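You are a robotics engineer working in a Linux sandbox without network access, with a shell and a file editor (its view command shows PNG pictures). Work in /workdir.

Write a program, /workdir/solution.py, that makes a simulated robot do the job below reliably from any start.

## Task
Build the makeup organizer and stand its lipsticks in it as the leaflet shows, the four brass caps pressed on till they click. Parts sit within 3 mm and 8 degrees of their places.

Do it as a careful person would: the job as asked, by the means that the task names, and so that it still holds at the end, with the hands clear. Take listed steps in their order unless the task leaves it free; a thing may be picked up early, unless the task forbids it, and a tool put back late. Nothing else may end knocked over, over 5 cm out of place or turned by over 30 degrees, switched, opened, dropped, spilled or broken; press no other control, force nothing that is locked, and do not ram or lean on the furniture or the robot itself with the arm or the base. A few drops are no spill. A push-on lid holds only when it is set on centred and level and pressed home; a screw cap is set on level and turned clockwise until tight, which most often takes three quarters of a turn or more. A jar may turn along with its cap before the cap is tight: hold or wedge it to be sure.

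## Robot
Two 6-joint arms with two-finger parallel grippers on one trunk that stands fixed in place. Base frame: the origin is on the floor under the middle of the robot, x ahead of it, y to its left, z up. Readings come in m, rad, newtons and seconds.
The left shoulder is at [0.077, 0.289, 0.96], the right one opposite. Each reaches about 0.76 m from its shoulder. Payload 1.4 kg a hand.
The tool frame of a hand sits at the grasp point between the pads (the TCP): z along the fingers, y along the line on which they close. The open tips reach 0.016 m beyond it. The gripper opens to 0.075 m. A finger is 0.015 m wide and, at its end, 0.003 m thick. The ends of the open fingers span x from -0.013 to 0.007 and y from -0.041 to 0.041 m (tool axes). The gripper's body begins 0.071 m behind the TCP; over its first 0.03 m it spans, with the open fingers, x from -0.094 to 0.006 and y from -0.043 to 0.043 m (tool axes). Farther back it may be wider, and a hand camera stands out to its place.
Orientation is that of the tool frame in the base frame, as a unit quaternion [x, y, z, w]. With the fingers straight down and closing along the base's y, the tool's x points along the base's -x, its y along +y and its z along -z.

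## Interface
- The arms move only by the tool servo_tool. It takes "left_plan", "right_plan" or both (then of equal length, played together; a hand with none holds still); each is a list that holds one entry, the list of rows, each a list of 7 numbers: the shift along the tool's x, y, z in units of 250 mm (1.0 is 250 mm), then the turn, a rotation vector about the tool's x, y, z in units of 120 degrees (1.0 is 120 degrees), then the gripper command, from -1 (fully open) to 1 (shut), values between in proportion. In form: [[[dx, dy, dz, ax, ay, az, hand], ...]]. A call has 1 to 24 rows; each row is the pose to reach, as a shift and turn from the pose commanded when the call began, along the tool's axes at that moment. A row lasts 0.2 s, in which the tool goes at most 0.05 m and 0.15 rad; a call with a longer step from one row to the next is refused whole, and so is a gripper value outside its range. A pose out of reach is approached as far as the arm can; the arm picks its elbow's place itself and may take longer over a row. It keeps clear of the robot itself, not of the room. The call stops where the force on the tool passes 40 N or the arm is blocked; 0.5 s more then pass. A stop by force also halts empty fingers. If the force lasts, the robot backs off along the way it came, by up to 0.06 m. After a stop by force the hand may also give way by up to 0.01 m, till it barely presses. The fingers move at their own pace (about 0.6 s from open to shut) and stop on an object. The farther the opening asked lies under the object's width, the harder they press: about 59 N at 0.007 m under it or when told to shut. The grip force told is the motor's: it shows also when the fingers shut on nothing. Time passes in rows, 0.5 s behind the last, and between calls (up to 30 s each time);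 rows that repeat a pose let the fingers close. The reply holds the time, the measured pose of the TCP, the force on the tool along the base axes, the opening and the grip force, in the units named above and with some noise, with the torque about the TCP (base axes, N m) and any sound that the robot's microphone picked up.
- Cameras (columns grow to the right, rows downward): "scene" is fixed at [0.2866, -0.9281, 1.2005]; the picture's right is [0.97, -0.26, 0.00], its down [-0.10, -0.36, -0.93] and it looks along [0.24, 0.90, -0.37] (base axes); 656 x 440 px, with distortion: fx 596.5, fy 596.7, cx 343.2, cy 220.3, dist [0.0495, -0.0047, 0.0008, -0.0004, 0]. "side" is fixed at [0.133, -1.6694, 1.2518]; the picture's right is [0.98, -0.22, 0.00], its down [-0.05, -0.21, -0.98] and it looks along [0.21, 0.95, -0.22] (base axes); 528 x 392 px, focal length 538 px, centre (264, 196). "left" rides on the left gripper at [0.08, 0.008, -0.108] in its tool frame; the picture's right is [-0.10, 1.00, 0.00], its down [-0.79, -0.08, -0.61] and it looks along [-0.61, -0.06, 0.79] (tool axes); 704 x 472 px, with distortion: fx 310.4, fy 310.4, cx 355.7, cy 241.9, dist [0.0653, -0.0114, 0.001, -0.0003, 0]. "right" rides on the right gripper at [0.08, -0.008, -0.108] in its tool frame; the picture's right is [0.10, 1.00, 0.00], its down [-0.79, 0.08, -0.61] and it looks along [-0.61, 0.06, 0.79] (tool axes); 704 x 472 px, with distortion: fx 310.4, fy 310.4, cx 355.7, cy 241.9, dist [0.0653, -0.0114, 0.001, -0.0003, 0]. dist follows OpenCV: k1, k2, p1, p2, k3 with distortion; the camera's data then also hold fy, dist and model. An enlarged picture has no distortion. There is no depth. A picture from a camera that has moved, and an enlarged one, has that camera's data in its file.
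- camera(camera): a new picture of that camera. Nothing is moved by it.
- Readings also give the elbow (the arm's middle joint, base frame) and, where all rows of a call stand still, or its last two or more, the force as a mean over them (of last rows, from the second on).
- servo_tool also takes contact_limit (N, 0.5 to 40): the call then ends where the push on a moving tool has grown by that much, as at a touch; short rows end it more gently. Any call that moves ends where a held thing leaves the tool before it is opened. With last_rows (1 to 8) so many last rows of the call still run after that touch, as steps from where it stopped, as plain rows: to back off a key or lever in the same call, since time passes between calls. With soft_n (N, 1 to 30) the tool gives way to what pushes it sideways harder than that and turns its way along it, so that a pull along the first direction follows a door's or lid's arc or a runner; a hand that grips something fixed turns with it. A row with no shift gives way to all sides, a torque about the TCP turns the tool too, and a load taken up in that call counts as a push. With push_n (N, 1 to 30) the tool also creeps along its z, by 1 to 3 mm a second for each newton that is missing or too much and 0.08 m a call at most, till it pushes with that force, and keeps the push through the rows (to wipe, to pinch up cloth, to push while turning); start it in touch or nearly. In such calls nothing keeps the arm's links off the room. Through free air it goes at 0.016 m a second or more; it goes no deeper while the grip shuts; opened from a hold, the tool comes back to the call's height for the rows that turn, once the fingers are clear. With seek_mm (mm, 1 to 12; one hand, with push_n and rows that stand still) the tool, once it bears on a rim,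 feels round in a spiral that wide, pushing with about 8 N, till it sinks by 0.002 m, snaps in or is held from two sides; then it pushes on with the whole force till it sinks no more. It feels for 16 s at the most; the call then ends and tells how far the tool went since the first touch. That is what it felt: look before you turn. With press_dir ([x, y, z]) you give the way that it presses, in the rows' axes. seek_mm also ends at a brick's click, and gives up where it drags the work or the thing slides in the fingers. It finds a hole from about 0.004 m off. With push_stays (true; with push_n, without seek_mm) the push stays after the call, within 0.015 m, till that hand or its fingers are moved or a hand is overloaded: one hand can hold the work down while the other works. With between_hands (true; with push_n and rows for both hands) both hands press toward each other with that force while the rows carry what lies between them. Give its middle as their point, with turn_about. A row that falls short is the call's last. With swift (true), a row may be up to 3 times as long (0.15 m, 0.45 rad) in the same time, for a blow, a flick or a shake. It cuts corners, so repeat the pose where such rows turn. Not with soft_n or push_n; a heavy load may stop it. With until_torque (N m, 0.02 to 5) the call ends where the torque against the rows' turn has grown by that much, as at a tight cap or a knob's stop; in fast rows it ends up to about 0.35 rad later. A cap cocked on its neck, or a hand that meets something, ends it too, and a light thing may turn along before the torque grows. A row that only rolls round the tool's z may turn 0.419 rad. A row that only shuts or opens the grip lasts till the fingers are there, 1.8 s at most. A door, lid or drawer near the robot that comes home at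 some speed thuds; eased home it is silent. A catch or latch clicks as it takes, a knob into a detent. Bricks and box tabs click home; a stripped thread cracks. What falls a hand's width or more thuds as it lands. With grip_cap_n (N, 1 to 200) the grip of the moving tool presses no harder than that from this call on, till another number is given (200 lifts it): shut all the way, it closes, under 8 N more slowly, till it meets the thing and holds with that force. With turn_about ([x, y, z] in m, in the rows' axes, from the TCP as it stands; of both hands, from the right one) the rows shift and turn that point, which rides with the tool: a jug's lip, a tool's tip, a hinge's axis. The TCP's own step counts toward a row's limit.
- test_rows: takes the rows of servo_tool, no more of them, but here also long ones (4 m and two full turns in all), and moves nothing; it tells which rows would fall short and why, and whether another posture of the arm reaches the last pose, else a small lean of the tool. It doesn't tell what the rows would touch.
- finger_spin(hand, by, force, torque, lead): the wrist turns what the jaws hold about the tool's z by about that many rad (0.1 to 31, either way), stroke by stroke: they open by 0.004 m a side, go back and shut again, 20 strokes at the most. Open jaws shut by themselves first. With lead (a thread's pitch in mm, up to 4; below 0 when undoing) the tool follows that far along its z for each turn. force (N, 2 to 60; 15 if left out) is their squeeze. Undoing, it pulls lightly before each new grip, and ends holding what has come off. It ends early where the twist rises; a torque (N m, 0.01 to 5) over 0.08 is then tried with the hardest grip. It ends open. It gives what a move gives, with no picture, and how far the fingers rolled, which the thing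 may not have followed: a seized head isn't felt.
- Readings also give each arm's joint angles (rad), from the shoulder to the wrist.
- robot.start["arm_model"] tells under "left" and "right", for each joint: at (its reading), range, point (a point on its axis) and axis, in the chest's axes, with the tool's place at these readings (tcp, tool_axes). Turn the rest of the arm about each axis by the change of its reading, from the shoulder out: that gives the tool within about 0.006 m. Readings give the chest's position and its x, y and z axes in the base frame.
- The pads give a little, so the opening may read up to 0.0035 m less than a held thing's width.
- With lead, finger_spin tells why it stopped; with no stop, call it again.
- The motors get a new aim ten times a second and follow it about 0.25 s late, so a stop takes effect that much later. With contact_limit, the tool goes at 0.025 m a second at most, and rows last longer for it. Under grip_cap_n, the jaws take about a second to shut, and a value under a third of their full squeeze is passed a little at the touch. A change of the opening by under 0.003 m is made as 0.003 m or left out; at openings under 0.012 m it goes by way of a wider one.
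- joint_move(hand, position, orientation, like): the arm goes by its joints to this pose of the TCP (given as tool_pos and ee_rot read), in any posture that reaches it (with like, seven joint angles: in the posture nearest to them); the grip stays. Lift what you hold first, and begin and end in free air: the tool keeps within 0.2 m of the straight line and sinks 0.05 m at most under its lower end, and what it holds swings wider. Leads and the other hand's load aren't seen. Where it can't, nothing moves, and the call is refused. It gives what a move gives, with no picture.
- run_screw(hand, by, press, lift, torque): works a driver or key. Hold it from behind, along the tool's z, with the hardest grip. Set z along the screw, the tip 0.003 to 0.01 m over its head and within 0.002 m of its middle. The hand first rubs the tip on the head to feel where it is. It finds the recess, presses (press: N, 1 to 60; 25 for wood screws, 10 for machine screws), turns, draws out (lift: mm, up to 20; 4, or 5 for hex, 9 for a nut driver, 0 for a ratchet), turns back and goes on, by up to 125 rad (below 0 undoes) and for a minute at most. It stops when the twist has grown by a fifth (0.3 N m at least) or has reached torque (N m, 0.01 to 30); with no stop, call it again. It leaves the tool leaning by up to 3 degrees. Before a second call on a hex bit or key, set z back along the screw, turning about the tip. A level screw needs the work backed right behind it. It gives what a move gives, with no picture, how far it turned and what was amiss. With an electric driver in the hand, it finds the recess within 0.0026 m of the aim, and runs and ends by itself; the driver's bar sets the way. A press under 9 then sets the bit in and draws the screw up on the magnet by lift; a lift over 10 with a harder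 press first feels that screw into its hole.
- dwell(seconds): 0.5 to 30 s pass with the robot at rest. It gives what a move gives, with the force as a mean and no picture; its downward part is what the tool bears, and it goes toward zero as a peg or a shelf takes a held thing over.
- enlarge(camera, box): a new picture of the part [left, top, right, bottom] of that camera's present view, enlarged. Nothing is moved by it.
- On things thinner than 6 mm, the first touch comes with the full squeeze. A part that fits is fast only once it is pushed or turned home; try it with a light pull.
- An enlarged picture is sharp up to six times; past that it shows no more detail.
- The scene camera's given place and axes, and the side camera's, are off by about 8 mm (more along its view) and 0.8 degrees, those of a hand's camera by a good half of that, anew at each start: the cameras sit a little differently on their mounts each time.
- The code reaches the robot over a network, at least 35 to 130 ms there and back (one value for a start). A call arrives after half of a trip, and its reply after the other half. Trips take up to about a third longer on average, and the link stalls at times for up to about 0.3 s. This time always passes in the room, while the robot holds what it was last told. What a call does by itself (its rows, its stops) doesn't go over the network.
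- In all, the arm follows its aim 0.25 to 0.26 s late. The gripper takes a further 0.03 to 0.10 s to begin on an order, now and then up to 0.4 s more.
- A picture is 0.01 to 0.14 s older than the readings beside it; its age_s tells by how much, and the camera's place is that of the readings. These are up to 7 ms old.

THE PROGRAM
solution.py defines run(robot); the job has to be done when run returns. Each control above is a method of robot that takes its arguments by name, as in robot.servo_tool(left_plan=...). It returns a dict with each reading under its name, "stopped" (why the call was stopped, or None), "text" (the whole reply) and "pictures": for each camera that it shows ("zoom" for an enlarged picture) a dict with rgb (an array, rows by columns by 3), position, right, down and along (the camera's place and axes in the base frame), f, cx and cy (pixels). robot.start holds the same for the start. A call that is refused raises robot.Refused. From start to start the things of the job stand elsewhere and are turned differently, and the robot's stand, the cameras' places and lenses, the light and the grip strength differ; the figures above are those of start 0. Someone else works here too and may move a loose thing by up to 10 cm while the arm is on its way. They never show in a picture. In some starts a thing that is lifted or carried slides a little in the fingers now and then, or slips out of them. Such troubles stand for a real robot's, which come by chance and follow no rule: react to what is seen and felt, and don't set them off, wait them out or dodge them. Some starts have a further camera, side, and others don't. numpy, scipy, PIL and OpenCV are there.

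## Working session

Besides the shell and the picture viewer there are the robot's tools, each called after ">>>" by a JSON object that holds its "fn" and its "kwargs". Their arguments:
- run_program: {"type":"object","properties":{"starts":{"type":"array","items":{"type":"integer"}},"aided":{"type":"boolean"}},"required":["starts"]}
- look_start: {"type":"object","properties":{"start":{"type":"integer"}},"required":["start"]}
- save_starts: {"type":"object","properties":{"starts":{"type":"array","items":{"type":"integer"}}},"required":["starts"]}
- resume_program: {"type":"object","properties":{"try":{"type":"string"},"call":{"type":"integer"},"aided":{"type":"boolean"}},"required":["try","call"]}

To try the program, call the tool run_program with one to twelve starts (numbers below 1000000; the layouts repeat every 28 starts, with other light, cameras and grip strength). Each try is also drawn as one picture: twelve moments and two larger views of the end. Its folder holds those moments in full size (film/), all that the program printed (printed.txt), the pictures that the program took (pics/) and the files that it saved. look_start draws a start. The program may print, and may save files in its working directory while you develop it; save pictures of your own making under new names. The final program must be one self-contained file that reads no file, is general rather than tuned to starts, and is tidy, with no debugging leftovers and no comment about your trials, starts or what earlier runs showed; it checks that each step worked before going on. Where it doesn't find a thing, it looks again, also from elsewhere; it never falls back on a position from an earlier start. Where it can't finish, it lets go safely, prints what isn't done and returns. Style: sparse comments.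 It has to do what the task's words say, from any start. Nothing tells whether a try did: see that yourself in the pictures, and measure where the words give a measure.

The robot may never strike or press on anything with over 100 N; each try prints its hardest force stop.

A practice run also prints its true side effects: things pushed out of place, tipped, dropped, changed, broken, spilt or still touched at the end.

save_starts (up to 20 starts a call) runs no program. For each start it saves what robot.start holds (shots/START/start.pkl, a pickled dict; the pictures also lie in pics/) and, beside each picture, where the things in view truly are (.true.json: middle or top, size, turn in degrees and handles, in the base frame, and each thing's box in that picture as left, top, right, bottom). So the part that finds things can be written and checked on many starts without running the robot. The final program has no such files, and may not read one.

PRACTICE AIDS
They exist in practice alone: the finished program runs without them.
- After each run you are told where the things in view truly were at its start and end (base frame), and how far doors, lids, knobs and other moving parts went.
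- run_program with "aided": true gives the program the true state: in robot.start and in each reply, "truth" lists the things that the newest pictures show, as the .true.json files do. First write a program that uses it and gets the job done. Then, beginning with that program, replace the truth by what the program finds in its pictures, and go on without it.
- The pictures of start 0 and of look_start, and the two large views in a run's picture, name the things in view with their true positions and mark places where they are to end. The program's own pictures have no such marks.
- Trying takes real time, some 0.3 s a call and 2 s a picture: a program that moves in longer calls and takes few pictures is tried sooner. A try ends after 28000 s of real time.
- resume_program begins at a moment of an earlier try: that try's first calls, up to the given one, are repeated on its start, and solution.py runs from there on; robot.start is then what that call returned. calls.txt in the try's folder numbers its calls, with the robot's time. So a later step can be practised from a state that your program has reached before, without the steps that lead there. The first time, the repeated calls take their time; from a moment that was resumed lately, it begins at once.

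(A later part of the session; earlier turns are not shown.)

>>> {"fn": "run_program", "kwargs": {"starts": [114,117,119,120,124,134,112,113,115,116,118,121], "aided": true}}

```text
start 114: the program ran to its end; ended at 1630 s after 954 calls; force stops 0; side effects: none; picture: runs/032_start114/film.png
truly, at the start (base frame, m): organizer base middle [0.536, 0.067, 0.78], turned 177.0 degrees; bamboo wall panel middle [0.521, -0.049, 0.773], turned -91.0 degrees; bamboo wall panel middle [0.521, -0.094, 0.773], turned -91.0 degrees; bamboo wall panel middle [0.52, -0.139, 0.773], turned -91.0 degrees; organizer deck middle [0.642, 0.336, 0.755], turned -87.0 degrees; small pink drawer middle [0.531, 0.586, 0.763], turned 87.0 degrees; small pink drawer middle [0.43, 0.408, 0.763], turned -57.0 degrees; long divider middle [0.64, -0.156, 0.762], turned -27.0 degrees; short divider middle [0.52, -0.179, 0.762], turned -91.0 degrees; short divider middle [0.519, -0.219, 0.762], turned -91.0 degrees; framed mirror panel middle [0.676, -0.174, 0.8], turned -117.0 degrees; green brush cup middle [0.508, -0.351, 0.777], turned 83.0 degrees; red lipstick tube middle [0.526, 0.302, 0.778], turned 31.0 degrees; purple lipstick tube middle [0.373, -0.099, 0.778], turned -54.0 degrees; orange lipstick tube middle [0.43, -0.053, 0.778], turned 18.0 degrees; brass rod cap middle [0.529, 0.186, 0.747], turned -133.0 degrees
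truly, at the end (base frame, m): organizer base middle [0.477, 0.054, 0.78], turned 178.0 degrees; bamboo wall panel middle [0.578, 0.05, 0.776], turned 178.0 degrees; bamboo wall panel middle [0.478, 0.053, 0.776], turned -2.0 degrees; bamboo wall panel middle [0.378, 0.057, 0.776], turned -2.0 degrees; organizer deck middle [0.477, 0.053, 0.819], turned 178.0 degrees; small pink drawer middle [0.528, 0.057, 0.777], turned 178.0 degrees; small pink drawer middle [0.429, 0.061, 0.777], turned 178.0 degrees; long divider middle [0.52, 0.066, 0.829], turned -92.0 degrees; short divider middle [0.505, 0.066, 0.829], turned -2.0 degrees; short divider middle [0.534, 0.065, 0.829], turned -1.0 degrees; framed mirror panel middle [0.476, 0.007, 0.867], turned 178.0 degrees; green brush cup middle [0.419, 0.067, 0.849], turned 88.0 degrees; red lipstick tube middle [0.549, 0.079, 0.85], turned -50.0 degrees; purple lipstick tube middle [0.519, 0.08, 0.85], turned -19.0 degrees; orange lipstick tube middle [0.493, 0.082, 0.85], turned 168.0 degrees; brass rod cap middle [0.357, 0.108, 0.819], turned 151.0 degrees
Trouble: the drawer is not shut
Trouble: the drawer is not shut
Trouble: the drawer is not shut
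Trouble: the drawer is not shut
Trouble: the drawer is not shut
Trouble: the drawer is not shut
Trouble: the left arm was stopped: stopped in row 8 (left hand): the held thing left the tool; the commanded pose is now the measured one
Trouble: out of the left arm's reach
Trouble: the drawer is not shut
Not done: drawer

start 117: the program ran to its end; ended at 2238 s after 1247 calls; force stops 0; side effects: none; picture: runs/032_start117/film.png
truly, at the start (base frame, m): organizer base middle [0.602, 0.145, 0.78], turned -75.0 degrees; bamboo wall panel middle [0.52, -0.098, 0.773], turned -80.0 degrees; bamboo wall panel middle [0.528, -0.142, 0.773], turned -80.0 degrees; bamboo wall panel middle [0.536, -0.186, 0.773], turned -80.0 degrees; organizer deck middle [0.711, 0.55, 0.755], turned -176.0 degrees; small pink drawer middle [0.426, 0.543, 0.763], turned -134.0 degrees; small pink drawer middle [0.462, 0.398, 0.763], turned -99.0 degrees; long divider middle [0.674, -0.09, 0.762], turned -9.0 degrees; short divider middle [0.542, -0.226, 0.762], turned -80.0 degrees; short divider middle [0.549, -0.265, 0.762], turned -80.0 degrees; framed mirror panel middle [0.714, -0.096, 0.8], turned -99.0 degrees; green brush cup middle [0.683, -0.258, 0.777], turned -153.0 degrees; red lipstick tube middle [0.395, 0.023, 0.778], turned 150.0 degrees; purple lipstick tube middle [0.466, 0.096, 0.778], turned 103.0 degrees; orange lipstick tube middle [0.467, 0.172, 0.778], turned 75.0 degrees; brass rod cap middle [0.391, -0.232, 0.747], turned -91.0 degrees
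truly, at the end (base frame, m): organizer base middle [0.452, 0.084, 0.78], turned -79.0 degrees; bamboo wall panel middle [0.452, 0.083, 0.776], turned -79.0 degrees; bamboo wall panel middle [0.432, 0.182, 0.776], turned -79.0 degrees; bamboo wall panel middle [0.472, -0.015, 0.776], turned -79.0 degrees; organizer deck middle [0.452, 0.084, 0.819], turned -79.0 degrees; small pink drawer middle [0.457, 0.034, 0.777], turned -79.0 degrees; small pink drawer middle [0.437, 0.133, 0.777], turned -79.0 degrees; long divider middle [0.43, 0.122, 0.829], turned 11.0 degrees; short divider middle [0.428, 0.137, 0.829], turned -79.0 degrees; short divider middle [0.433, 0.108, 0.829], turned -79.0 degrees; framed mirror panel middle [0.497, 0.092, 0.867], turned -79.0 degrees; green brush cup middle [0.452, 0.025, 0.849], turned -91.0 degrees; red lipstick tube middle [0.411, 0.148, 0.85], turned 108.0 degrees; purple lipstick tube middle [0.416, 0.119, 0.85], turned 95.0 degrees; orange lipstick tube middle [0.423, 0.091, 0.85], turned -3.0 degrees; brass rod cap middle [0.427, -0.046, 0.819], turned 28.0 degrees
Trouble: the cap is not where it was
Trouble: the wall is not where it was
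Trouble: the cap is not where it was
Trouble: the drawer is not shut
Trouble: the drawer is not shut
Trouble: the drawer is not shut
Trouble: the drawer is not shut
Trouble: the drawer is not shut
Trouble: the drawer is not shut
Trouble: the drawer is not shut
Trouble: the drawer is not shut
Trouble: the drawer is not shut
Trouble: the drawer is not shut
Trouble: the drawer is not shut
Trouble: the drawer is not shut
Not done: drawer, drawer
Not done: the mirror's rack is not back in its place.

start 119: the program ran to its end; ended at 1879 s after 1054 calls; force stops 0; side effects: none; picture: runs/032_start119/film.png
truly, at the start (base frame, m): organizer base middle [0.559, 0.158, 0.78], turned -99.0 degrees; bamboo wall panel middle [0.471, -0.054, 0.773], turned -86.0 degrees; bamboo wall panel middle [0.474, -0.098, 0.773], turned -86.0 degrees; bamboo wall panel middle [0.477, -0.143, 0.773], turned -86.0 degrees; organizer deck middle [0.598, 0.498, 0.755], turned -75.0 degrees; small pink drawer middle [0.403, 0.544, 0.763], turned 121.0 degrees; small pink drawer middle [0.422, 0.392, 0.763], turned 4.0 degrees; long divider middle [0.597, -0.111, 0.762], turned -4.0 degrees; short divider middle [0.48, -0.183, 0.762], turned -86.0 degrees; short divider middle [0.482, -0.223, 0.762], turned -86.0 degrees; framed mirror panel middle [0.637, -0.113, 0.8], turned -94.0 degrees; green brush cup middle [0.327, -0.036, 0.777], turned 20.0 degrees; red lipstick tube middle [0.375, 0.053, 0.778], turned -56.0 degrees; purple lipstick tube middle [0.311, 0.145, 0.778], turned 149.0 degrees; orange lipstick tube middle [0.43, 0.118, 0.778], turned 70.0 degrees; brass rod cap middle [0.67, -0.034, 0.747], turned 142.0 degrees
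truly, at the end (base frame, m): organizer base middle [0.465, 0.056, 0.78], turned -178.0 degrees; bamboo wall panel middle [0.565, 0.058, 0.776], turned -178.0 degrees; bamboo wall panel middle [0.364, 0.052, 0.776], turned 2.0 degrees; bamboo wall panel middle [0.465, 0.055, 0.776], turned -178.0 degrees; organizer deck middle [0.464, 0.055, 0.819], turned -178.0 degrees; small pink drawer middle [0.414, 0.061, 0.777], turned -176.0 degrees; small pink drawer middle [0.515, 0.067, 0.777], turned -178.0 degrees; long divider middle [0.506, 0.07, 0.829], turned -89.0 degrees; short divider middle [0.492, 0.07, 0.829], turned -178.0 degrees; short divider middle [0.521, 0.071, 0.829], turned 2.0 degrees; framed mirror panel middle [0.466, 0.009, 0.867], turned -178.0 degrees; green brush cup middle [0.406, 0.065, 0.849], turned 90.0 degrees; red lipstick tube middle [0.534, 0.085, 0.85], turned -112.0 degrees; purple lipstick tube middle [0.505, 0.084, 0.85], turned -134.0 degrees; orange lipstick tube middle [0.479, 0.082, 0.85], turned 11.0 degrees; brass rod cap middle [0.588, 0.009, 0.819], turned 84.0 degrees
Trouble: the mirror rack is not where it was
Trouble: the drawer is not shut
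Trouble: the drawer is not shut
Trouble: the drawer is not shut
Trouble: the drawer is not shut
Trouble: the drawer is not shut
Trouble: the drawer is not shut
Trouble: the base is not where it was
Trouble: the drawer is not shut
Trouble: the drawer is not shut
Trouble: the drawer is not shut
Trouble: the drawer is not shut
Not done: drawer

start 120: the program ran to its end; ended at 1861 s after 1101 calls; force stops 0; side effects: none; picture: runs/032_start120/film.png
truly, at the start (base frame, m): organizer base middle [0.562, -0.047, 0.78], turned 119.0 degrees; bamboo wall panel middle [0.462, -0.249, 0.773], turned -77.0 degrees; bamboo wall panel middle [0.473, -0.293, 0.773], turned -77.0 degrees; bamboo wall panel middle [0.483, -0.337, 0.773], turned -77.0 degrees; organizer deck middle [0.614, 0.263, 0.755], turned -91.0 degrees; small pink drawer middle [0.397, 0.361, 0.763], turned 15.0 degrees; small pink drawer middle [0.406, 0.207, 0.763], turned -112.0 degrees; long divider middle [0.592, -0.295, 0.762], turned 0.0 degrees; short divider middle [0.492, -0.376, 0.762], turned -77.0 degrees; short divider middle [0.501, -0.415, 0.762], turned -77.0 degrees; framed mirror panel middle [0.632, -0.295, 0.8], turned -90.0 degrees; green brush cup middle [0.41, -0.5, 0.777], turned -97.0 degrees; red lipstick tube middle [0.395, -0.108, 0.778], turned -91.0 degrees; purple lipstick tube middle [0.377, -0.026, 0.778], turned -8.0 degrees; orange lipstick tube middle [0.38, 0.062, 0.778], turned -150.0 degrees; brass rod cap middle [0.369, -0.278, 0.747], turned 61.0 degrees
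truly, at the end (base frame, m): organizer base middle [0.47, -0.057, 0.78], turned 138.0 degrees; bamboo wall panel middle [0.469, -0.057, 0.776], turned -42.0 degrees; bamboo wall panel middle [0.395, 0.01, 0.776], turned -42.0 degrees; bamboo wall panel middle [0.544, -0.124, 0.776], turned -42.0 degrees; organizer deck middle [0.469, -0.057, 0.819], turned 138.0 degrees; small pink drawer middle [0.436, -0.02, 0.777], turned 138.0 degrees; small pink drawer middle [0.511, -0.087, 0.777], turned 138.0 degrees; long divider middle [0.509, -0.075, 0.829], turned 48.0 degrees; short divider middle [0.499, -0.066, 0.829], turned -43.0 degrees; short divider middle [0.52, -0.085, 0.829], turned -43.0 degrees; framed mirror panel middle [0.438, -0.091, 0.867], turned 138.0 degrees; green brush cup middle [0.433, -0.009, 0.849], turned 163.0 degrees; red lipstick tube middle [0.54, -0.084, 0.85], turned -97.0 degrees; purple lipstick tube middle [0.52, -0.065, 0.85], turned 152.0 degrees; orange lipstick tube middle [0.497, -0.044, 0.85], turned 15.0 degrees; brass rod cap middle [0.413, 0.062, 0.819], turned 94.0 degrees
Trouble: the drawer is not shut
Trouble: the drawer is not shut
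Trouble: the drawer is not shut
Trouble: the drawer is not shut
Trouble: the drawer is not shut
Trouble: the drawer is not shut
Trouble: the drawer is not shut
Trouble: the drawer is not shut
Trouble: the drawer is not shut
Trouble: the drawer is not shut
Trouble: the drawer is not shut
Trouble: the drawer is not shut
Trouble: no way to move the mirror
Trouble: the base is not where it was
Not done: drawer, drawer
Not done: the mirror's rack is not back in its place.

start 124: the program ran to its end; ended at 2439 s after 1401 calls; force stops 1, the hardest at 40 N; side effects: none; picture: runs/032_start124/film.png
truly, at the start (base frame, m): organizer base middle [0.656, 0.11, 0.78], turned -95.0 degrees; bamboo wall panel middle [0.498, -0.06, 0.773], turned -93.0 degrees; bamboo wall panel middle [0.496, -0.105, 0.773], turned -93.0 degrees; bamboo wall panel middle [0.494, -0.15, 0.773], turned -93.0 degrees; organizer deck middle [0.785, 0.363, 0.755], turned -12.0 degrees; small pink drawer middle [0.555, 0.553, 0.763], turned -2.0 degrees; small pink drawer middle [0.536, 0.33, 0.763], turned -98.0 degrees; long divider middle [0.599, -0.146, 0.762], turned -11.0 degrees; short divider middle [0.492, -0.19, 0.762], turned -93.0 degrees; short divider middle [0.49, -0.23, 0.762], turned -93.0 degrees; framed mirror panel middle [0.638, -0.153, 0.8], turned -101.0 degrees; green brush cup middle [0.733, -0.295, 0.777], turned -149.0 degrees; red lipstick tube middle [0.435, 0.134, 0.778], turned 87.0 degrees; purple lipstick tube middle [0.773, 0.031, 0.778], turned -103.0 degrees; orange lipstick tube middle [0.463, 0.023, 0.778], turned 67.0 degrees; brass rod cap middle [0.488, 0.113, 0.747], turned 113.0 degrees
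truly, at the end (base frame, m): organizer base middle [0.513, 0.162, 0.78], turned -61.0 degrees; bamboo wall panel middle [0.464, 0.25, 0.776], turned -61.0 degrees; bamboo wall panel middle [0.513, 0.162, 0.776], turned -61.0 degrees; bamboo wall panel middle [0.561, 0.074, 0.776], turned -61.0 degrees; organizer deck middle [0.514, 0.162, 0.819], turned -61.0 degrees; small pink drawer middle [0.532, 0.116, 0.777], turned -61.0 degrees; small pink drawer middle [0.483, 0.204, 0.777], turned -61.0 degrees; long divider middle [0.481, 0.192, 0.829], turned 29.0 degrees; short divider middle [0.488, 0.18, 0.829], turned -61.0 degrees; short divider middle [0.474, 0.205, 0.829], turned -61.0 degrees; framed mirror panel middle [0.554, 0.183, 0.867], turned -61.0 degrees; green brush cup middle [0.532, 0.106, 0.849], turned -103.0 degrees; red lipstick tube middle [0.451, 0.209, 0.85], turned -17.0 degrees; purple lipstick tube middle [0.468, 0.185, 0.85], turned 1.0 degrees; orange lipstick tube middle [0.483, 0.16, 0.85], turned 7.0 degrees; brass rod cap middle [0.497, 0.293, 0.819], turned -8.0 degrees
Trouble: the cap is not where it was
Trouble: no room for the drawer
Trouble: the drawer is not shut
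Trouble: the drawer is not shut
Trouble: the drawer is not shut
Trouble: the drawer is not shut
Trouble: the drawer is not shut
Trouble: the drawer is not shut
Trouble: the drawer is not shut
Trouble: the drawer is not shut
Trouble: the drawer is not shut
Trouble: the drawer is not shut
Trouble: the short divider is not where it was
Trouble: the short divider is not where it was
Trouble: the short divider is not where it was
Trouble: the short divider is not where it was
Trouble: the short divider is not where it was
Trouble: the drawer is not shut
Trouble: the drawer is not shut
Trouble: the left arm was stopped: stopped in row 22 (left hand): the force on the tool passed its limit at 40 N (the readings are from after the stop); the commanded pose is now the measured one
Trouble: the orange lipstick did not go in
Trouble: the orange lipstick did not go in
Not done: drawer

start 134: the program ran to its end; ended at 1652 s after 888 calls; force stops 0; side effects: none; picture: runs/032_start134/film.png
truly, at the start (base frame, m): organizer base middle [0.609, 0.03, 0.78], turned -87.0 degrees; bamboo wall panel middle [0.525, -0.16, 0.773], turned -90.0 degrees; bamboo wall panel middle [0.525, -0.205, 0.773], turned -90.0 degrees; bamboo wall panel middle [0.525, -0.25, 0.773], turned -90.0 degrees; organizer deck middle [0.729, 0.395, 0.755], turned -124.0 degrees; small pink drawer middle [0.497, 0.461, 0.763], turned 47.0 degrees; small pink drawer middle [0.395, 0.287, 0.763], turned -129.0 degrees; long divider middle [0.663, -0.224, 0.762], turned 20.0 degrees; short divider middle [0.525, -0.29, 0.762], turned -90.0 degrees; short divider middle [0.525, -0.33, 0.762], turned -90.0 degrees; framed mirror panel middle [0.701, -0.21, 0.8], turned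 -70.0 degrees; green brush cup middle [0.441, -0.365, 0.777], turned -119.0 degrees; red lipstick tube middle [0.487, 0.119, 0.778], turned 68.0 degrees; purple lipstick tube middle [0.371, -0.088, 0.778], turned -45.0 degrees; orange lipstick tube middle [0.637, 0.202, 0.778], turned 2.0 degrees; brass rod cap middle [0.477, 0.043, 0.747], turned 79.0 degrees
truly, at the end (base frame, m): organizer base middle [0.475, 0.041, 0.78], turned -86.0 degrees; bamboo wall panel middle [0.481, -0.059, 0.776], turned -86.0 degrees; bamboo wall panel middle [0.475, 0.041, 0.776], turned -86.0 degrees; bamboo wall panel middle [0.468, 0.141, 0.776], turned -86.0 degrees; organizer deck middle [0.475, 0.041, 0.819], turned -86.0 degrees; small pink drawer middle [0.473, -0.008, 0.777], turned -86.0 degrees; small pink drawer middle [0.463, 0.09, 0.777], turned -86.0 degrees; long divider middle [0.458, 0.082, 0.829], turned 4.0 degrees; short divider middle [0.459, 0.068, 0.829], turned -86.0 degrees; short divider middle [0.457, 0.097, 0.829], turned -86.0 degrees; framed mirror panel middle [0.521, 0.045, 0.867], turned -86.0 degrees; green brush cup middle [0.468, -0.018, 0.849], turned 6.0 degrees; red lipstick tube middle [0.442, 0.109, 0.85], turned 0.0 degrees; purple lipstick tube middle [0.442, 0.081, 0.85], turned -43.0 degrees; orange lipstick tube middle [0.446, 0.053, 0.85], turned -82.0 degrees; brass rod cap middle [0.516, 0.166, 0.819], turned 86.0 degrees
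Trouble: the cap is not where it was
Trouble: the drawer is not shut
Trouble: the drawer is not shut
Trouble: the drawer is not shut
Trouble: the drawer is not shut
Trouble: the drawer is not shut
Trouble: the drawer is not shut
Trouble: the short divider is not where it was
Trouble: the mirror rack is not where it was
Trouble: the mirror rack has moved
Not done: drawer
Not done: the mirror's rack is not back in its place.

start 112: the program ran to its end; ended at 1802 s after 1000 calls; force stops 0; side effects: none; picture: runs/032_start112/film.png
truly, at the start (base frame, m): organizer base middle [0.602, -0.023, 0.78], turned -78.0 degrees; bamboo wall panel middle [0.464, -0.219, 0.773], turned -83.0 degrees; bamboo wall panel middle [0.469, -0.264, 0.773], turned -83.0 degrees; bamboo wall panel middle [0.475, -0.309, 0.773], turned -83.0 degrees; organizer deck middle [0.642, 0.331, 0.755], turned -94.0 degrees; small pink drawer middle [0.47, 0.469, 0.763], turned -10.0 degrees; small pink drawer middle [0.457, 0.236, 0.763], turned 124.0 degrees; long divider middle [0.641, -0.252, 0.762], turned -3.0 degrees; short divider middle [0.48, -0.348, 0.762], turned -83.0 degrees; short divider middle [0.485, -0.388, 0.762], turned -83.0 degrees; framed mirror panel middle [0.681, -0.254, 0.8], turned -93.0 degrees; green brush cup middle [0.612, -0.446, 0.777], turned 54.0 degrees; red lipstick tube middle [0.451, 0.023, 0.778], turned -92.0 degrees; purple lipstick tube middle [0.43, 0.079, 0.778], turned 45.0 degrees; orange lipstick tube middle [0.459, -0.099, 0.778], turned -102.0 degrees; brass rod cap middle [0.411, -0.007, 0.747], turned -62.0 degrees
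truly, at the end (base frame, m): organizer base middle [0.461, -0.031, 0.78], turned -94.0 degrees; bamboo wall panel middle [0.461, -0.031, 0.776], turned -94.0 degrees; bamboo wall panel middle [0.468, 0.069, 0.776], turned -94.0 degrees; bamboo wall panel middle [0.454, -0.131, 0.776], turned -94.0 degrees; organizer deck middle [0.461, -0.031, 0.819], turned -94.0 degrees; small pink drawer middle [0.459, 0.019, 0.777], turned -94.0 degrees; small pink drawer middle [0.452, -0.08, 0.777], turned -94.0 degrees; long divider middle [0.45, 0.011, 0.829], turned -4.0 degrees; short divider middle [0.451, 0.025, 0.829], turned -94.0 degrees; short divider middle [0.449, -0.004, 0.829], turned -94.0 degrees; framed mirror panel middle [0.507, -0.035, 0.867], turned -94.0 degrees; green brush cup middle [0.446, -0.088, 0.849], turned 58.0 degrees; red lipstick tube middle [0.44, 0.041, 0.85], turned -153.0 degrees; purple lipstick tube middle [0.436, 0.013, 0.85], turned 46.0 degrees; orange lipstick tube middle [0.434, -0.016, 0.85], turned -94.0 degrees; brass rod cap middle [0.42, 0.094, 0.819], turned 172.0 degrees
Trouble: the drawer is not shut
Trouble: the drawer is not shut
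Trouble: the drawer is not shut
Trouble: the drawer is not shut
Trouble: the drawer is not shut
Trouble: the drawer is not shut
Trouble: the drawer is not shut
Trouble: the drawer is not shut
Trouble: the drawer is not shut
Trouble: the drawer is not shut
Trouble: the drawer is not shut
Trouble: the drawer is not shut
Not done: drawer, drawer

start 113: the program ran to its end; ended at 327 s after 149 calls; force stops 0; side effects: none; picture: runs/032_start113/film.png
truly, at the start (base frame, m): organizer base middle [0.552, 0.17, 0.78], turned 4.0 degrees; bamboo wall panel middle [0.491, -0.121, 0.773], turned -88.0 degrees; bamboo wall panel middle [0.492, -0.166, 0.773], turned -88.0 degrees; bamboo wall panel middle [0.494, -0.211, 0.773], turned -88.0 degrees; organizer deck middle [0.611, 0.42, 0.755], turned -89.0 degrees; small pink drawer middle [0.44, 0.547, 0.763], turned 116.0 degrees; small pink drawer middle [0.42, 0.353, 0.763], turned -112.0 degrees; long divider middle [0.595, -0.128, 0.762], turned 1.0 degrees; short divider middle [0.495, -0.251, 0.762], turned -88.0 degrees; short divider middle [0.497, -0.291, 0.762], turned -88.0 degrees; framed mirror panel middle [0.635, -0.127, 0.8], turned -89.0 degrees; green brush cup middle [0.402, -0.368, 0.777], turned -6.0 degrees; red lipstick tube middle [0.333, 0.185, 0.778], turned 152.0 degrees; purple lipstick tube middle [0.761, -0.158, 0.778], turned 45.0 degrees; orange lipstick tube middle [0.47, -0.003, 0.778], turned 120.0 degrees; brass rod cap middle [0.547, 0.002, 0.747], turned 107.0 degrees
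truly, at the end (base frame, m): organizer base middle [0.46, 0.129, 0.78], turned 11.0 degrees; bamboo wall panel middle [0.362, 0.11, 0.776], turned 11.0 degrees; bamboo wall panel middle [0.46, 0.129, 0.776], turned 11.0 degrees; bamboo wall panel middle [0.494, -0.211, 0.773], turned -88.0 degrees; organizer deck middle [0.611, 0.42, 0.755], turned -89.0 degrees; small pink drawer middle [0.44, 0.547, 0.763], turned 116.0 degrees; small pink drawer middle [0.42, 0.353, 0.763], turned -112.0 degrees; long divider middle [0.595, -0.128, 0.762], turned 1.0 degrees; short divider middle [0.495, -0.251, 0.762], turned -88.0 degrees; short divider middle [0.497, -0.291, 0.762], turned -88.0 degrees; framed mirror panel middle [0.635, -0.127, 0.8], turned -89.0 degrees; green brush cup middle [0.402, -0.368, 0.777], turned -6.0 degrees; red lipstick tube middle [0.363, 0.652, 0.778], turned -27.0 degrees; purple lipstick tube middle [0.761, -0.158, 0.778], turned 45.0 degrees; orange lipstick tube middle [0.47, -0.003, 0.778], turned 120.0 degrees; brass rod cap middle [0.547, 0.002, 0.747], turned 107.0 degrees
Trouble: no way to move the wall
Trouble: no way to move the wall
Trouble: no way to move the wall
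Trouble: no way to move the wall
Trouble: no way to move the wall
Trouble: no way to move the wall
Trouble: no way to move the wall
Trouble: no way to move the wall
Not done: wall, deck, cap, cap, cap, cap, drawer, drawer, long divider, short divider, short divider, cup, mirror, red lipstick, purple lipstick, orange lipstick

start 115: the program ran to its end; ended at 1324 s after 720 calls; force stops 0; side effects: none; picture: runs/032_start115/film.png
truly, at the start (base frame, m): organizer base middle [0.613, 0.073, 0.78], turned 91.0 degrees; bamboo wall panel middle [0.537, -0.136, 0.773], turned -93.0 degrees; bamboo wall panel middle [0.535, -0.181, 0.773], turned -93.0 degrees; bamboo wall panel middle [0.532, -0.226, 0.773], turned -93.0 degrees; organizer deck middle [0.655, 0.446, 0.755], turned -110.0 degrees; small pink drawer middle [0.414, 0.498, 0.763], turned 114.0 degrees; small pink drawer middle [0.425, 0.343, 0.763], turned -72.0 degrees; long divider middle [0.647, -0.203, 0.762], turned -6.0 degrees; short divider middle [0.53, -0.266, 0.762], turned -93.0 degrees; short divider middle [0.528, -0.306, 0.762], turned -93.0 degrees; framed mirror panel middle [0.686, -0.207, 0.8], turned -96.0 degrees; green brush cup middle [0.553, -0.417, 0.777], turned -126.0 degrees; red lipstick tube middle [0.416, 0.011, 0.778], turned -129.0 degrees; purple lipstick tube middle [0.5, -0.077, 0.778], turned 142.0 degrees; orange lipstick tube middle [0.376, 0.068, 0.778], turned 128.0 degrees; brass rod cap middle [0.429, 0.202, 0.747], turned 149.0 degrees
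truly, at the end (base frame, m): organizer base middle [0.501, 0.044, 0.78], turned 153.0 degrees; bamboo wall panel middle [0.501, 0.045, 0.776], turned -27.0 degrees; bamboo wall panel middle [0.59, -0.001, 0.776], turned -27.0 degrees; bamboo wall panel middle [0.411, 0.09, 0.776], turned -27.0 degrees; organizer deck middle [0.501, 0.044, 0.819], turned 153.0 degrees; small pink drawer middle [0.457, 0.072, 0.777], turned 153.0 degrees; small pink drawer middle [0.548, 0.029, 0.777], turned 153.0 degrees; long divider middle [0.545, 0.039, 0.829], turned -116.0 degrees; short divider middle [0.532, 0.045, 0.829], turned -27.0 degrees; short divider middle [0.527, -0.307, 0.762], turned -93.0 degrees; framed mirror panel middle [0.698, -0.225, 0.8], turned -120.0 degrees; green brush cup middle [0.553, -0.417, 0.777], turned -126.0 degrees; red lipstick tube middle [0.428, -0.306, 0.778], turned 110.0 degrees; purple lipstick tube middle [0.582, 0.35, 0.778], turned -172.0 degrees; orange lipstick tube middle [0.476, -0.497, 0.778], turned 62.0 degrees; brass rod cap middle [0.369, 0.055, 0.819], turned 17.0 degrees
Trouble: the drawer is not shut
Trouble: the drawer is not shut
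Trouble: the drawer is not shut
Trouble: the drawer is not shut
Trouble: the drawer is not shut
Trouble: the short divider is not where it was
Trouble: the short divider is not where it was
Trouble: the short divider is not where it was
Trouble: the short divider is not where it was
Trouble: the short divider is not where it was
Trouble: the short divider is not where it was
Not done: short divider, cup, mirror, red lipstick, purple lipstick, orange lipstick

start 116: the program ran to its end; ended at 1595 s after 875 calls; force stops 0; side effects: none; picture: runs/032_start116/film.png
truly, at the start (base frame, m): organizer base middle [0.575, -0.045, 0.78], turned -179.0 degrees; bamboo wall panel middle [0.48, -0.28, 0.773], turned -98.0 degrees; bamboo wall panel middle [0.474, -0.324, 0.773], turned -98.0 degrees; bamboo wall panel middle [0.468, -0.369, 0.773], turned -98.0 degrees; organizer deck middle [0.647, 0.326, 0.755], turned -87.0 degrees; small pink drawer middle [0.473, 0.416, 0.763], turned 69.0 degrees; small pink drawer middle [0.477, 0.216, 0.763], turned -107.0 degrees; long divider middle [0.655, -0.296, 0.762], turned 5.0 degrees; short divider middle [0.463, -0.409, 0.762], turned -98.0 degrees; short divider middle [0.458, -0.448, 0.762], turned -98.0 degrees; framed mirror panel middle [0.695, -0.292, 0.8], turned -85.0 degrees; green brush cup middle [0.761, -0.457, 0.777], turned 18.0 degrees; red lipstick tube middle [0.496, -0.185, 0.778], turned -178.0 degrees; purple lipstick tube middle [0.38, -0.415, 0.778], turned -145.0 degrees; orange lipstick tube middle [0.575, 0.087, 0.778], turned 148.0 degrees; brass rod cap middle [0.559, -0.231, 0.747], turned 141.0 degrees
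truly, at the end (base frame, m): organizer base middle [0.444, -0.013, 0.78], turned -95.0 degrees; bamboo wall panel middle [0.444, -0.012, 0.776], turned -95.0 degrees; bamboo wall panel middle [0.453, 0.088, 0.776], turned -95.0 degrees; bamboo wall panel middle [0.436, -0.112, 0.776], turned -95.0 degrees; organizer deck middle [0.444, -0.012, 0.819], turned -95.0 degrees; small pink drawer middle [0.435, -0.062, 0.777], turned -95.0 degrees; small pink drawer middle [0.444, 0.039, 0.777], turned -95.0 degrees; long divider middle [0.434, 0.031, 0.829], turned -5.0 degrees; short divider middle [0.436, 0.046, 0.829], turned -95.0 degrees; short divider middle [0.432, 0.017, 0.829], turned -95.0 degrees; framed mirror panel middle [0.491, -0.015, 0.867], turned -95.0 degrees; green brush cup middle [0.428, -0.069, 0.849], turned 94.0 degrees; red lipstick tube middle [0.423, 0.061, 0.85], turned 177.0 degrees; purple lipstick tube middle [0.42, 0.033, 0.85], turned -168.0 degrees; orange lipstick tube middle [0.417, 0.004, 0.85], turned -67.0 degrees; brass rod cap middle [0.484, -0.138, 0.819], turned 153.0 degrees
Trouble: the drawer is not shut
Trouble: the drawer is not shut
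Trouble: the drawer is not shut
Trouble: the drawer is not shut
Trouble: the drawer is not shut
Trouble: the drawer is not shut
Trouble: the drawer is not shut
Trouble: the drawer is not shut
Trouble: the drawer is not shut
Trouble: the drawer is not shut
Trouble: the drawer is not shut
Trouble: the drawer is not shut
Not done: drawer, drawer

start 118: the program ran to its end; ended at 1872 s after 1064 calls; force stops 1, the hardest at 40 N; side effects: none; picture: runs/032_start118/film.png
truly, at the start (base frame, m): organizer base middle [0.639, -0.079, 0.78], turned -94.0 degrees; bamboo wall panel middle [0.482, -0.265, 0.773], turned -72.0 degrees; bamboo wall panel middle [0.496, -0.308, 0.773], turned -72.0 degrees; bamboo wall panel middle [0.509, -0.35, 0.773], turned -72.0 degrees; organizer deck middle [0.644, 0.308, 0.755], turned 74.0 degrees; small pink drawer middle [0.45, 0.25, 0.763], turned 26.0 degrees; small pink drawer middle [0.471, -0.018, 0.763], turned -116.0 degrees; long divider middle [0.726, -0.404, 0.762], turned -17.0 degrees; short divider middle [0.522, -0.388, 0.762], turned -72.0 degrees; short divider middle [0.534, -0.426, 0.762], turned -72.0 degrees; framed mirror panel middle [0.764, -0.416, 0.8], turned -107.0 degrees; green brush cup middle [0.718, -0.542, 0.777], turned -164.0 degrees; red lipstick tube middle [0.509, -0.188, 0.778], turned 49.0 degrees; purple lipstick tube middle [0.426, -0.155, 0.778], turned -170.0 degrees; orange lipstick tube middle [0.754, -0.164, 0.778], turned 51.0 degrees; brass rod cap middle [0.499, -0.523, 0.747], turned -30.0 degrees
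truly, at the end (base frame, m): organizer base middle [0.503, -0.065, 0.78], turned -97.0 degrees; bamboo wall panel middle [0.515, 0.034, 0.776], turned -97.0 degrees; bamboo wall panel middle [0.504, -0.065, 0.776], turned -97.0 degrees; bamboo wall panel middle [0.491, -0.165, 0.776], turned -96.0 degrees; organizer deck middle [0.504, -0.065, 0.819], turned -97.0 degrees; small pink drawer middle [0.504, -0.014, 0.777], turned -97.0 degrees; small pink drawer middle [0.493, -0.113, 0.777], turned -97.0 degrees; long divider middle [0.495, -0.022, 0.829], turned -7.0 degrees; short divider middle [0.493, -0.036, 0.829], turned -96.0 degrees; short divider middle [0.497, -0.007, 0.829], turned -96.0 degrees; framed mirror panel middle [0.55, -0.07, 0.867], turned -97.0 degrees; green brush cup middle [0.486, -0.121, 0.849], turned -73.0 degrees; red lipstick tube middle [0.485, 0.009, 0.85], turned 43.0 degrees; purple lipstick tube middle [0.479, -0.021, 0.85], turned 99.0 degrees; orange lipstick tube middle [0.478, -0.049, 0.85], turned 108.0 degrees; brass rod cap middle [0.467, 0.061, 0.819], turned 10.0 degrees
Trouble: the left arm was stopped: stopped in row 21 (left hand): the force on the tool passed its limit at 40 N (the readings are from after the stop); the commanded pose is now the measured one
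Trouble: the drawer is not shut
Trouble: the drawer is not shut
Trouble: the drawer is not shut
Trouble: the drawer is not shut
Trouble: the drawer is not shut
Trouble: the drawer is not shut
Trouble: the drawer is not shut
Trouble: the drawer is not shut
Trouble: the drawer is not shut
Trouble: the drawer is not shut
Trouble: the drawer is not shut
Trouble: the drawer is not shut
Trouble: the cup is not where it was
Trouble: the cup is not where it was
Trouble: the cup is not where it was
Not done: drawer, drawer
Not done: the mirror's rack is not back in its place.

start 121: the program ran to its end; ended at 1653 s after 969 calls; force stops 0; side effects: none; picture: runs/032_start121/film.png
truly, at the start (base frame, m): organizer base middle [0.579, 0.026, 0.78], turned 99.0 degrees; bamboo wall panel middle [0.533, -0.205, 0.773], turned -99.0 degrees; bamboo wall panel middle [0.526, -0.25, 0.773], turned -99.0 degrees; bamboo wall panel middle [0.519, -0.294, 0.773], turned -99.0 degrees; organizer deck middle [0.631, 0.357, 0.755], turned 98.0 degrees; small pink drawer middle [0.435, 0.412, 0.763], turned -82.0 degrees; small pink drawer middle [0.416, 0.253, 0.763], turned -93.0 degrees; long divider middle [0.636, -0.212, 0.762], turned 9.0 degrees; short divider middle [0.512, -0.334, 0.762], turned -99.0 degrees; short divider middle [0.506, -0.373, 0.762], turned -99.0 degrees; framed mirror panel middle [0.676, -0.206, 0.8], turned -81.0 degrees; green brush cup middle [0.79, -0.252, 0.777], turned 45.0 degrees; red lipstick tube middle [0.402, -0.115, 0.778], turned -175.0 degrees; purple lipstick tube middle [0.398, 0.112, 0.778], turned -122.0 degrees; orange lipstick tube middle [0.396, 0.061, 0.778], turned -154.0 degrees; brass rod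 cap middle [0.413, -0.202, 0.747], turned 50.0 degrees
truly, at the end (base frame, m): organizer base middle [0.495, -0.045, 0.78], turned 147.0 degrees; bamboo wall panel middle [0.495, -0.045, 0.776], turned -34.0 degrees; bamboo wall panel middle [0.579, -0.1, 0.776], turned -33.0 degrees; bamboo wall panel middle [0.411, 0.01, 0.776], turned -33.0 degrees; organizer deck middle [0.496, -0.046, 0.819], turned 147.0 degrees; small pink drawer middle [0.455, -0.012, 0.777], turned 147.0 degrees; small pink drawer middle [0.541, -0.066, 0.777], turned 147.0 degrees; long divider middle [0.539, -0.058, 0.829], turned -123.0 degrees; short divider middle [0.527, -0.05, 0.829], turned -34.0 degrees; short divider middle [0.551, -0.066, 0.829], turned -33.0 degrees; framed mirror panel middle [0.471, -0.084, 0.867], turned 146.0 degrees; green brush cup middle [0.455, -0.004, 0.849], turned 26.0 degrees; red lipstick tube middle [0.57, -0.063, 0.85], turned 137.0 degrees; purple lipstick tube middle [0.547, -0.046, 0.85], turned -58.0 degrees; orange lipstick tube middle [0.522, -0.03, 0.85], turned -92.0 degrees; brass rod cap middle [0.366, -0.02, 0.819], turned -163.0 degrees
Trouble: the deck is not where it was
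Trouble: the mirror rack is not where it was
Trouble: the drawer is not shut
Trouble: the drawer is not shut
Trouble: the drawer is not shut
Trouble: the drawer is not shut
Trouble: the drawer is not shut
Trouble: the drawer is not shut
Trouble: the red lipstick is not where it was
Trouble: out of the left arm's reach
Trouble: out of the left arm's reach
Trouble: out of the left arm's reach
Trouble: out of the left arm's reach
Trouble: out of the left arm's reach
Not done: drawer, drawer
Not done: the mirror's rack is not back in its place.
```

```bash
cd /workdir; cat /tmp/o1 /tmp/o2; python dev/final.py 032 2>&1 | cut -c1-260; cat dev/final.py | head -50
```

```text
0 ok parks 5 drags 1 base 0.46 -0.04 -90 rack 0.66/1 worst 4.3 long divi 251s  
1 ok parks 2 drags 1 base 0.46 0.06 -90 rack 0.80/0 worst 4.3 long divi 535s  
2 ok parks 6 drags 2 base 0.52 0.08 169 rack 0.53/0 worst 5.5 long divi 226s  
3 ok parks 3 drags 1 base 0.48 0.06 170 rack 0.65/1 worst 4.8 long divi 182s  
4 ok parks 1 drags 1 base 0.48 0.00 -90 rack 0.52/2 worst 5.0 long divi 164s  
5 ok parks 7 drags 1 base 0.46 0.08 -80 rack 0.36/2 worst 6.0 long divi 260s  unknown 1
6 ok parks 5 drags 1 base 0.46 -0.04 -89 rack 0.51/2 worst 5.5 long divi 228s  
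7 ok parks 4 drags 2 base 0.44 0.10 -179 rack 0.81/2 worst 5.8 cap right 175s  
8 ok parks 3 drags 2 base 0.44 -0.08 179 rack 0.54/2 worst 2.4 red lipst 152s  
9 ok parks 4 drags 2 base 0.48 -0.02 170 rack 1.79/6 worst 7.1 long divi 146s  
10 ok parks 4 drags 1 base 0.46 -0.02 -89 rack 0.27/2 worst 4.3 long divi 123s  
11 ok parks 3 drags 1 base 0.50 0.24 -69 rack 0.00/0 worst 4.3 cap right 72s  unknown 2
12 FAIL purple lipstick parks 8 drags 2 base 0.52 0.04 170 rack 0.80/0 worst 5.5 long divi 150s {'no way to move the purple lipstick ': 8} 
13 ok parks 4 drags 1 base 0.42 -0.06 169 rack 0.42/1 worst 3.1 long divi 78s  
14 ok parks 2 drags 1 base 0.46 -0.00 -79 rack 0.53/0 worst 3.7 long divi 83s  
15 ok parks 5 drags 1 base 0.46 -0.04 -99 rack 0.27/2 worst 3.5 long divi 718s  
16 ok parks 4 drags 1 base 0.46 -0.02 -90 rack 0.53/0 worst 3.8 long divi 229s  unknown 1
17 ok parks 5 drags 1 base 0.46 -0.06 -99 rack 0.65/1 worst 3.9 long divi 217s  
18 ok parks 2 drags 1 base 0.46 0.02 179 rack 0.40/1 worst 2.8 long divi 131s  
19 ok parks 4 drags 1 base 0.46 0.04 -80 rack 0.36/3 worst 5.9 long divi 157s  
20 ok parks 6 drags 1 base 0.46 -0.04 -100 rack 0.82/3 worst 6.8 long divi 312s  
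21 ok parks 3 drags 1 base 0.44 0.00 0 rack 0.27/2 worst 4.7 long divi 150s  
22 ok parks 4 drags 1 base 0.46 0.04 -90 rack 0.36/3 worst 7.2 deck left 189s  
23 ok parks 4 drags 1 base 0.46 0.06 -79 rack 0.42/3 worst 6.3 long divi 90s  
24 ok parks 3 drags 1 base 0.46 -0.02 -99 rack 0.66/1 worst 4.7 long divi 174s  
25 ok parks 5 drags 1 base 0.42 0.04 -80 rack 0.45/2 worst 5.2 long divi 128s  
26 ok parks 3 drags 1 base 0.46 0.04 -80 rack 0.80/0 worst 4.1 long divi 75s  
27 ok parks 4 drags 1 base 0.46 -0.10 -99 rack 0.00/0 worst 2.5 long divi 73s  
032_start112 drawer -0.5 -0.2 777 y0 t0 | drawer 0.3 -0.1 777 y0 t0 | red 0.5 2.4 850 t0 | short 1.5 0.1 829 y0 t0 | short 1.2 0.1 829 y0 t0
032_start113 
032_start114 drawer -1.8 0.1 777 y0 t0 | drawer -0.9 0.6 777 y0 t0 | orange -1.9 -0.1 850 t0 | purple 0.9 1.0 850 t0 | wall -1.0 1.0 776 y0 t0
032_start115 drawer 1.9 0.4 777 y0 t0 | drawer 1.3 -2.6 777 y0 t0 | long 0.5 -1.5 829 y1 t0
032_start116 cap -1.0 0.7 819 t0 | cup -0.8 0.9 849 t0 | drawer -0.4 0.7 777 y0 t0 | drawer -1.8 0.9 777 y0 t0 | mirror -2.1 1.0 867 y0 t0 | orange -1.5 0.0 850 t0 | purple -1.7 0.5 850 t0 | red -1.0 1.0 850 t0 | short -1.2 -0.6 829 y0 t0 | short -1.7 0.9 829 
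032_start117 drawer 0.0 0.8 777 y0 t0 | drawer -1.0 0.0 777 y0 t0 | orange 0.7 1.3 850 t0 | wall 1.0 0.7 776 y0 t0
032_start118 cap 1.3 -1.1 819 t0 | cup -0.3 2.0 849 t0 | drawer -1.1 1.3 777 y0 t0 | drawer -0.7 0.2 777 y0 t0 | mirror -0.8 1.3 867 y0 t0 | orange 0.3 1.6 850 t0 | purple 1.3 -0.8 850 t0 | red -0.4 1.5 850 t0
032_start119 cap 0.7 1.3 819 t0 | deck 1.0 1.0 819 y0 t0 | drawer 0.8 -1.4 777 y2 t0 | drawer -0.4 -3.8 777 y0 t0 | long 0.5 1.4 829 y-1 t0 | orange -1.8 2.9 850 t0 | purple 1.0 1.8 850 t0 | red 0.9 1.8 850 t0 | wall -0.0 1.5 776 y0 t0
032_start120 cup 1.6 1.1 849 t0 | drawer 0.0 0.7 777 y0 t0 | drawer -0.5 0.3 777 y0 t0 | long 1.0 1.3 829 y0 t0 | mirror 1.0 0.7 867 y0 t0 | orange 1.7 0.7 850 t0 | red 0.8 1.6 850 t0 | short 0.0 1.3 829 y-1 t0 | short 0.5 1.4 829 y-1 t0
032_start121 cup -2.1 -0.6 849 t0 | deck -1.4 0.3 819 y0 t0 | drawer 1.5 -0.5 777 y0 t0 | drawer -0.0 -2.0 777 y0 t0 | long -2.0 0.9 829 y0 t0 | orange -1.4 1.1 850 t0 | purple -2.2 0.9 850 t0 | red -1.8 2.6 850 t0 | short -2.0 0.8 829 y-1 t0 | short -2.0 1.1 
032_start124 cup 0.2 1.5 849 t0 | drawer -0.6 -0.3 777 y0 t0 | drawer -1.3 -0.5 777 y0 t0 | mirror 1.5 0.0 867 y0 t0 | orange 0.3 1.2 850 t0 | red -0.3 -3.0 850 t0
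032_start134 drawer -1.3 -0.0 777 y0 t0 | drawer 0.3 -3.2 777 y0 t0 | purple -0.2 -1.7 850 t0
# final.py batch: true places of the parts in the base's frame at the last time each was seen
import sys,glob,numpy as np
sys.path.insert(0,'/workdir/dev'); from moves import truths
WANT={'wall':[(100,0),(0,0),(-100,0)],'deck':[(0,0)],'drawer':[(50,-5.4),(-50,-5.4)],'long':[(-42,-14)],'short':[(-27.6,-14),(-56.4,-14)],'mirror':[(0,46)],'cup':[(58,-12)],'red':[(-70.9,-28.4)],'purple':[(-42,-28.4)],'orange':[(-13.1,-28.4)],'cap':[(x,y) for x in (122,-122) for y in (50,-50)]}
def rel(t,b):
    a=np.radians(b['yaw']); d=(np.array(t['centre'])-b['centre'])*1000
    return np.array([d[0]*np.cos(a)+d[1]*np.sin(a),-d[0]*np.sin(a)+d[1]*np.cos(a),t['centre'][2]*1000,(t['yaw']-b['yaw']+45)%90-45,t['tilt']])
if __name__=='__main__':
  for run in sorted(glob.glob(f'/workdir/runs/{sys.argv[1]}_start*'),key=lambda r:int(r.split('start')[1])):
    if len(sys.argv)>2 and run.split('start')[1] not in sys.argv[2:]: continue
    last={}
    for i,n,k,r in truths(run.split('/')[-1]):
        T=r.get('truth',[]); b=[t for t in T if 'base' in t['name']]
        for t in T if b else ():
            kind=[w for w in WANT if w in t['name']]
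            if kind:
                v=rel(t,b[0]); e=[v[:2]-w for w in WANT[kind[0]]]; j=np.argmin(np.linalg.norm(e,axis=1))
                if np.linalg.norm(e[j])<40 and v[2]>765: last[kind[0],j]=np.r_[e[j],v[2:]]
    print(run.split('/')[-1],' | '.join('%s %.1f %.1f %.0f%s t%.0f'%(k[0],*v[:3],' y%.0f'%v[3] if k[0] not in ('cup','cap','red','purple','orange') else '',v[4]) for k,v in sorted(last.items()) if np.hypot(*v[:2])>1.2 or v[4]>1.5 or k[0]=='drawer'))
```

```bash
cd /workdir; for s in 112 114 116; do echo == $s; grep -E "inspected drawer|pushed|^push|GIVE|placed drawer" runs/032_start$s/log.txt | head -24 | cut -c1-170; done
```

```text
== 112
placed drawer [ 1.45 -1.62 53.5  -0.59  0.33 -0.55]
push right tilt 42 cost 1.3 []
   pushed [-3.7  -2.11  4.03  0.55  0.39  0.03]
   pushed [-5.88 -0.02  2.12 -0.52  0.77  1.13]
   inspected drawer True True [ 1.01 -1.23  1.79 -0.02  0.36 -0.05] [0.28 0.2  0.1  0.1  0.1  0.32]
placed drawer [ 2.58 -0.22 -0.06  0.11  0.07  0.26]
placed drawer [ 2.22 -1.19 54.27 -0.74  0.24 -0.37]
push left tilt 35 cost 1.2 []
   pushed [ 5.   -0.87  5.75  0.99 -0.86 -0.17]
   pushed [ 6.94 -0.42  3.96 -0.47 -0.69 -0.98]
   inspected drawer True False [-0.04 -1.23  3.   -0.05 -0.95 -0.  ] [0.27 0.2  0.1  0.1  0.1  0.31]
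push left tilt 42 cost 0.9 []
   pushed [ 2.3  -3.59  1.33  0.09 -0.1  -0.17]
   pushed [ 3.76 -0.62 -3.   -1.12  0.29 -1.16]
   inspected drawer True False [-0.58 -1.2  -2.53 -0.06 -0.91  0.01] [0.32 0.21 0.1  0.1  0.1  0.34]
push right tilt 42 cost 0.8 []
   pushed [ 0.3  -3.58  1.12  0.05  0.01 -0.19]
   pushed [-2.01  0.17 -3.67 -1.07 -0.6   0.76]
   inspected drawer True False [-0.75 -1.2  -2.48 -0.07 -0.94  0.01] [0.32 0.21 0.1  0.1  0.1  0.33]
push left tilt 35 cost 0.8 []
   pushed [ 1.8  -1.71  3.    0.32 -0.34  0.05]
   pushed [ 1.52 -2.81  0.27 -1.67  1.19 -1.25]
   inspected drawer True False [-0.67 -1.2  -2.47 -0.07 -0.84  0.01] [0.31 0.21 0.1  0.1  0.1  0.33]
push right tilt 35 cost 0.8 []
== 114
placed drawer [-0.41  0.31 54.24 -0.15 -2.29 -0.24]
push left tilt 42 cost 0.6 []
   pushed [ 1.88 -4.86 -1.   -0.34 -0.52  0.11]
   pushed [ 2.31  0.99 -1.13 -0.27 -0.97  0.52]
   inspected drawer True False [-0.16 -1.21 -2.71 -0.01 -1.57 -0.06] [0.25 0.21 0.1  0.1  0.1  0.27]
push left tilt 47 cost 0.6 []
   pushed [ 0.42  3.33 14.35  2.45 -0.28 -0.42]
   pushed [-1.81  3.62 13.72  1.7  -1.18  1.41]
   inspected drawer True False [-0.4  -1.21 -2.62 -0.01 -1.71 -0.05] [0.29 0.21 0.1  0.1  0.1  0.31]
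push left tilt 35 cost 0.7 []
   pushed [ 1.24 -3.13 -1.06  0.18 -0.14 -0.02]
   pushed [-1.24 -1.75 -2.76 -1.14 -0.29  0.93]
   inspected drawer True False [-0.65 -1.21 -2.24 -0.04 -1.44 -0.03] [0.28 0.21 0.1  0.1  0.1  0.29]
push left tilt 51 cost 0.7 []
   pushed [ 0.49 -1.62  3.45  0.87  0.1  -0.35]
   pushed [ 3.55  1.94 -3.84 -0.72 -1.65  1.1 ]
   inspected drawer True False [-0.36 -1.21 -2.74  0.03 -1.95 -0.06] [0.28 0.21 0.1  0.1  0.1  0.3 ]
push left tilt 54 cost 0.8 []
   pushed [-0.11 -2.32  3.22  1.11  0.14  0.05]
   pushed [-0.48  1.46 -7.04 -1.57 -0.43  1.13]
   inspected drawer True False [-0.39 -1.21 -2.69  0.01 -1.8  -0.06] [0.3  0.21 0.1  0.1  0.1  0.31]
push left tilt 57 cost 1.0 []
   pushed [ 1.64 -1.22  3.33  1.    0.31 -0.39]
   pushed [ 2.07  2.09 -6.94 -1.44 -1.44  1.37]
== 116
placed drawer [-0.61  0.78 52.64  1.15  0.75  1.51]
push right tilt 42 cost 1.4 []
   pushed [-3.18 -2.63  2.25  0.08  0.53  0.02]
   pushed [-5.53  0.52  1.58 -0.62  0.85  1.07]
   inspected drawer True False [ 1.13 -1.2   3.02 -0.06  1.35 -0.02] [0.28 0.2  0.1  0.1  0.1  0.3 ]
push right tilt 42 cost 1.0 []
   pushed [-2.14 -3.92  1.4   0.01  0.47  0.28]
   pushed [-1.54  1.9  -0.02 -0.47 -0.32  0.82]
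   inspected drawer True False [-0.3  -1.21 -2.39 -0.04 -0.85  0.  ] [0.29 0.21 0.1  0.1  0.1  0.31]
push left tilt 42 cost 1.0 []
   pushed [ 0.82 -0.68  2.21  0.53 -0.07  0.08]
   pushed [ 2.17  0.65 -3.8  -1.17  0.48 -0.71]
   inspected drawer True False [-1.18 -1.21 -2.15 -0.13 -0.15  0.02] [0.35 0.23 0.14 0.14 0.14 0.36]
push right tilt 42 cost 0.9 []
   pushed [ 0.48 -1.99  1.32  0.12  0.01 -0.16]
   pushed [-0.5   0.82 -3.96 -1.1  -1.02  1.13]
   inspected drawer True False [ 0.16 -1.22 -2.71 -0.   -1.39 -0.04] [0.28 0.2  0.1  0.1  0.1  0.31]
push left tilt 35 cost 1.0 []
   pushed [ 0.66 -1.49  2.28  0.43 -0.02  0.15]
   pushed [ 1.43 -2.86 -2.71 -2.21  1.08 -1.43]
   inspected drawer True False [-0.14 -1.22 -2.33 -0.03 -1.06  0.02] [0.28 0.2  0.1  0.1  0.1  0.31]
push right tilt 35 cost 1.0 []
   pushed [ 1.54 -1.93 -1.2   0.35 -0.25 -0.33]
   pushed [ 1.43 -2.99 -3.98 -2.06 -1.8   1.5 ]
```

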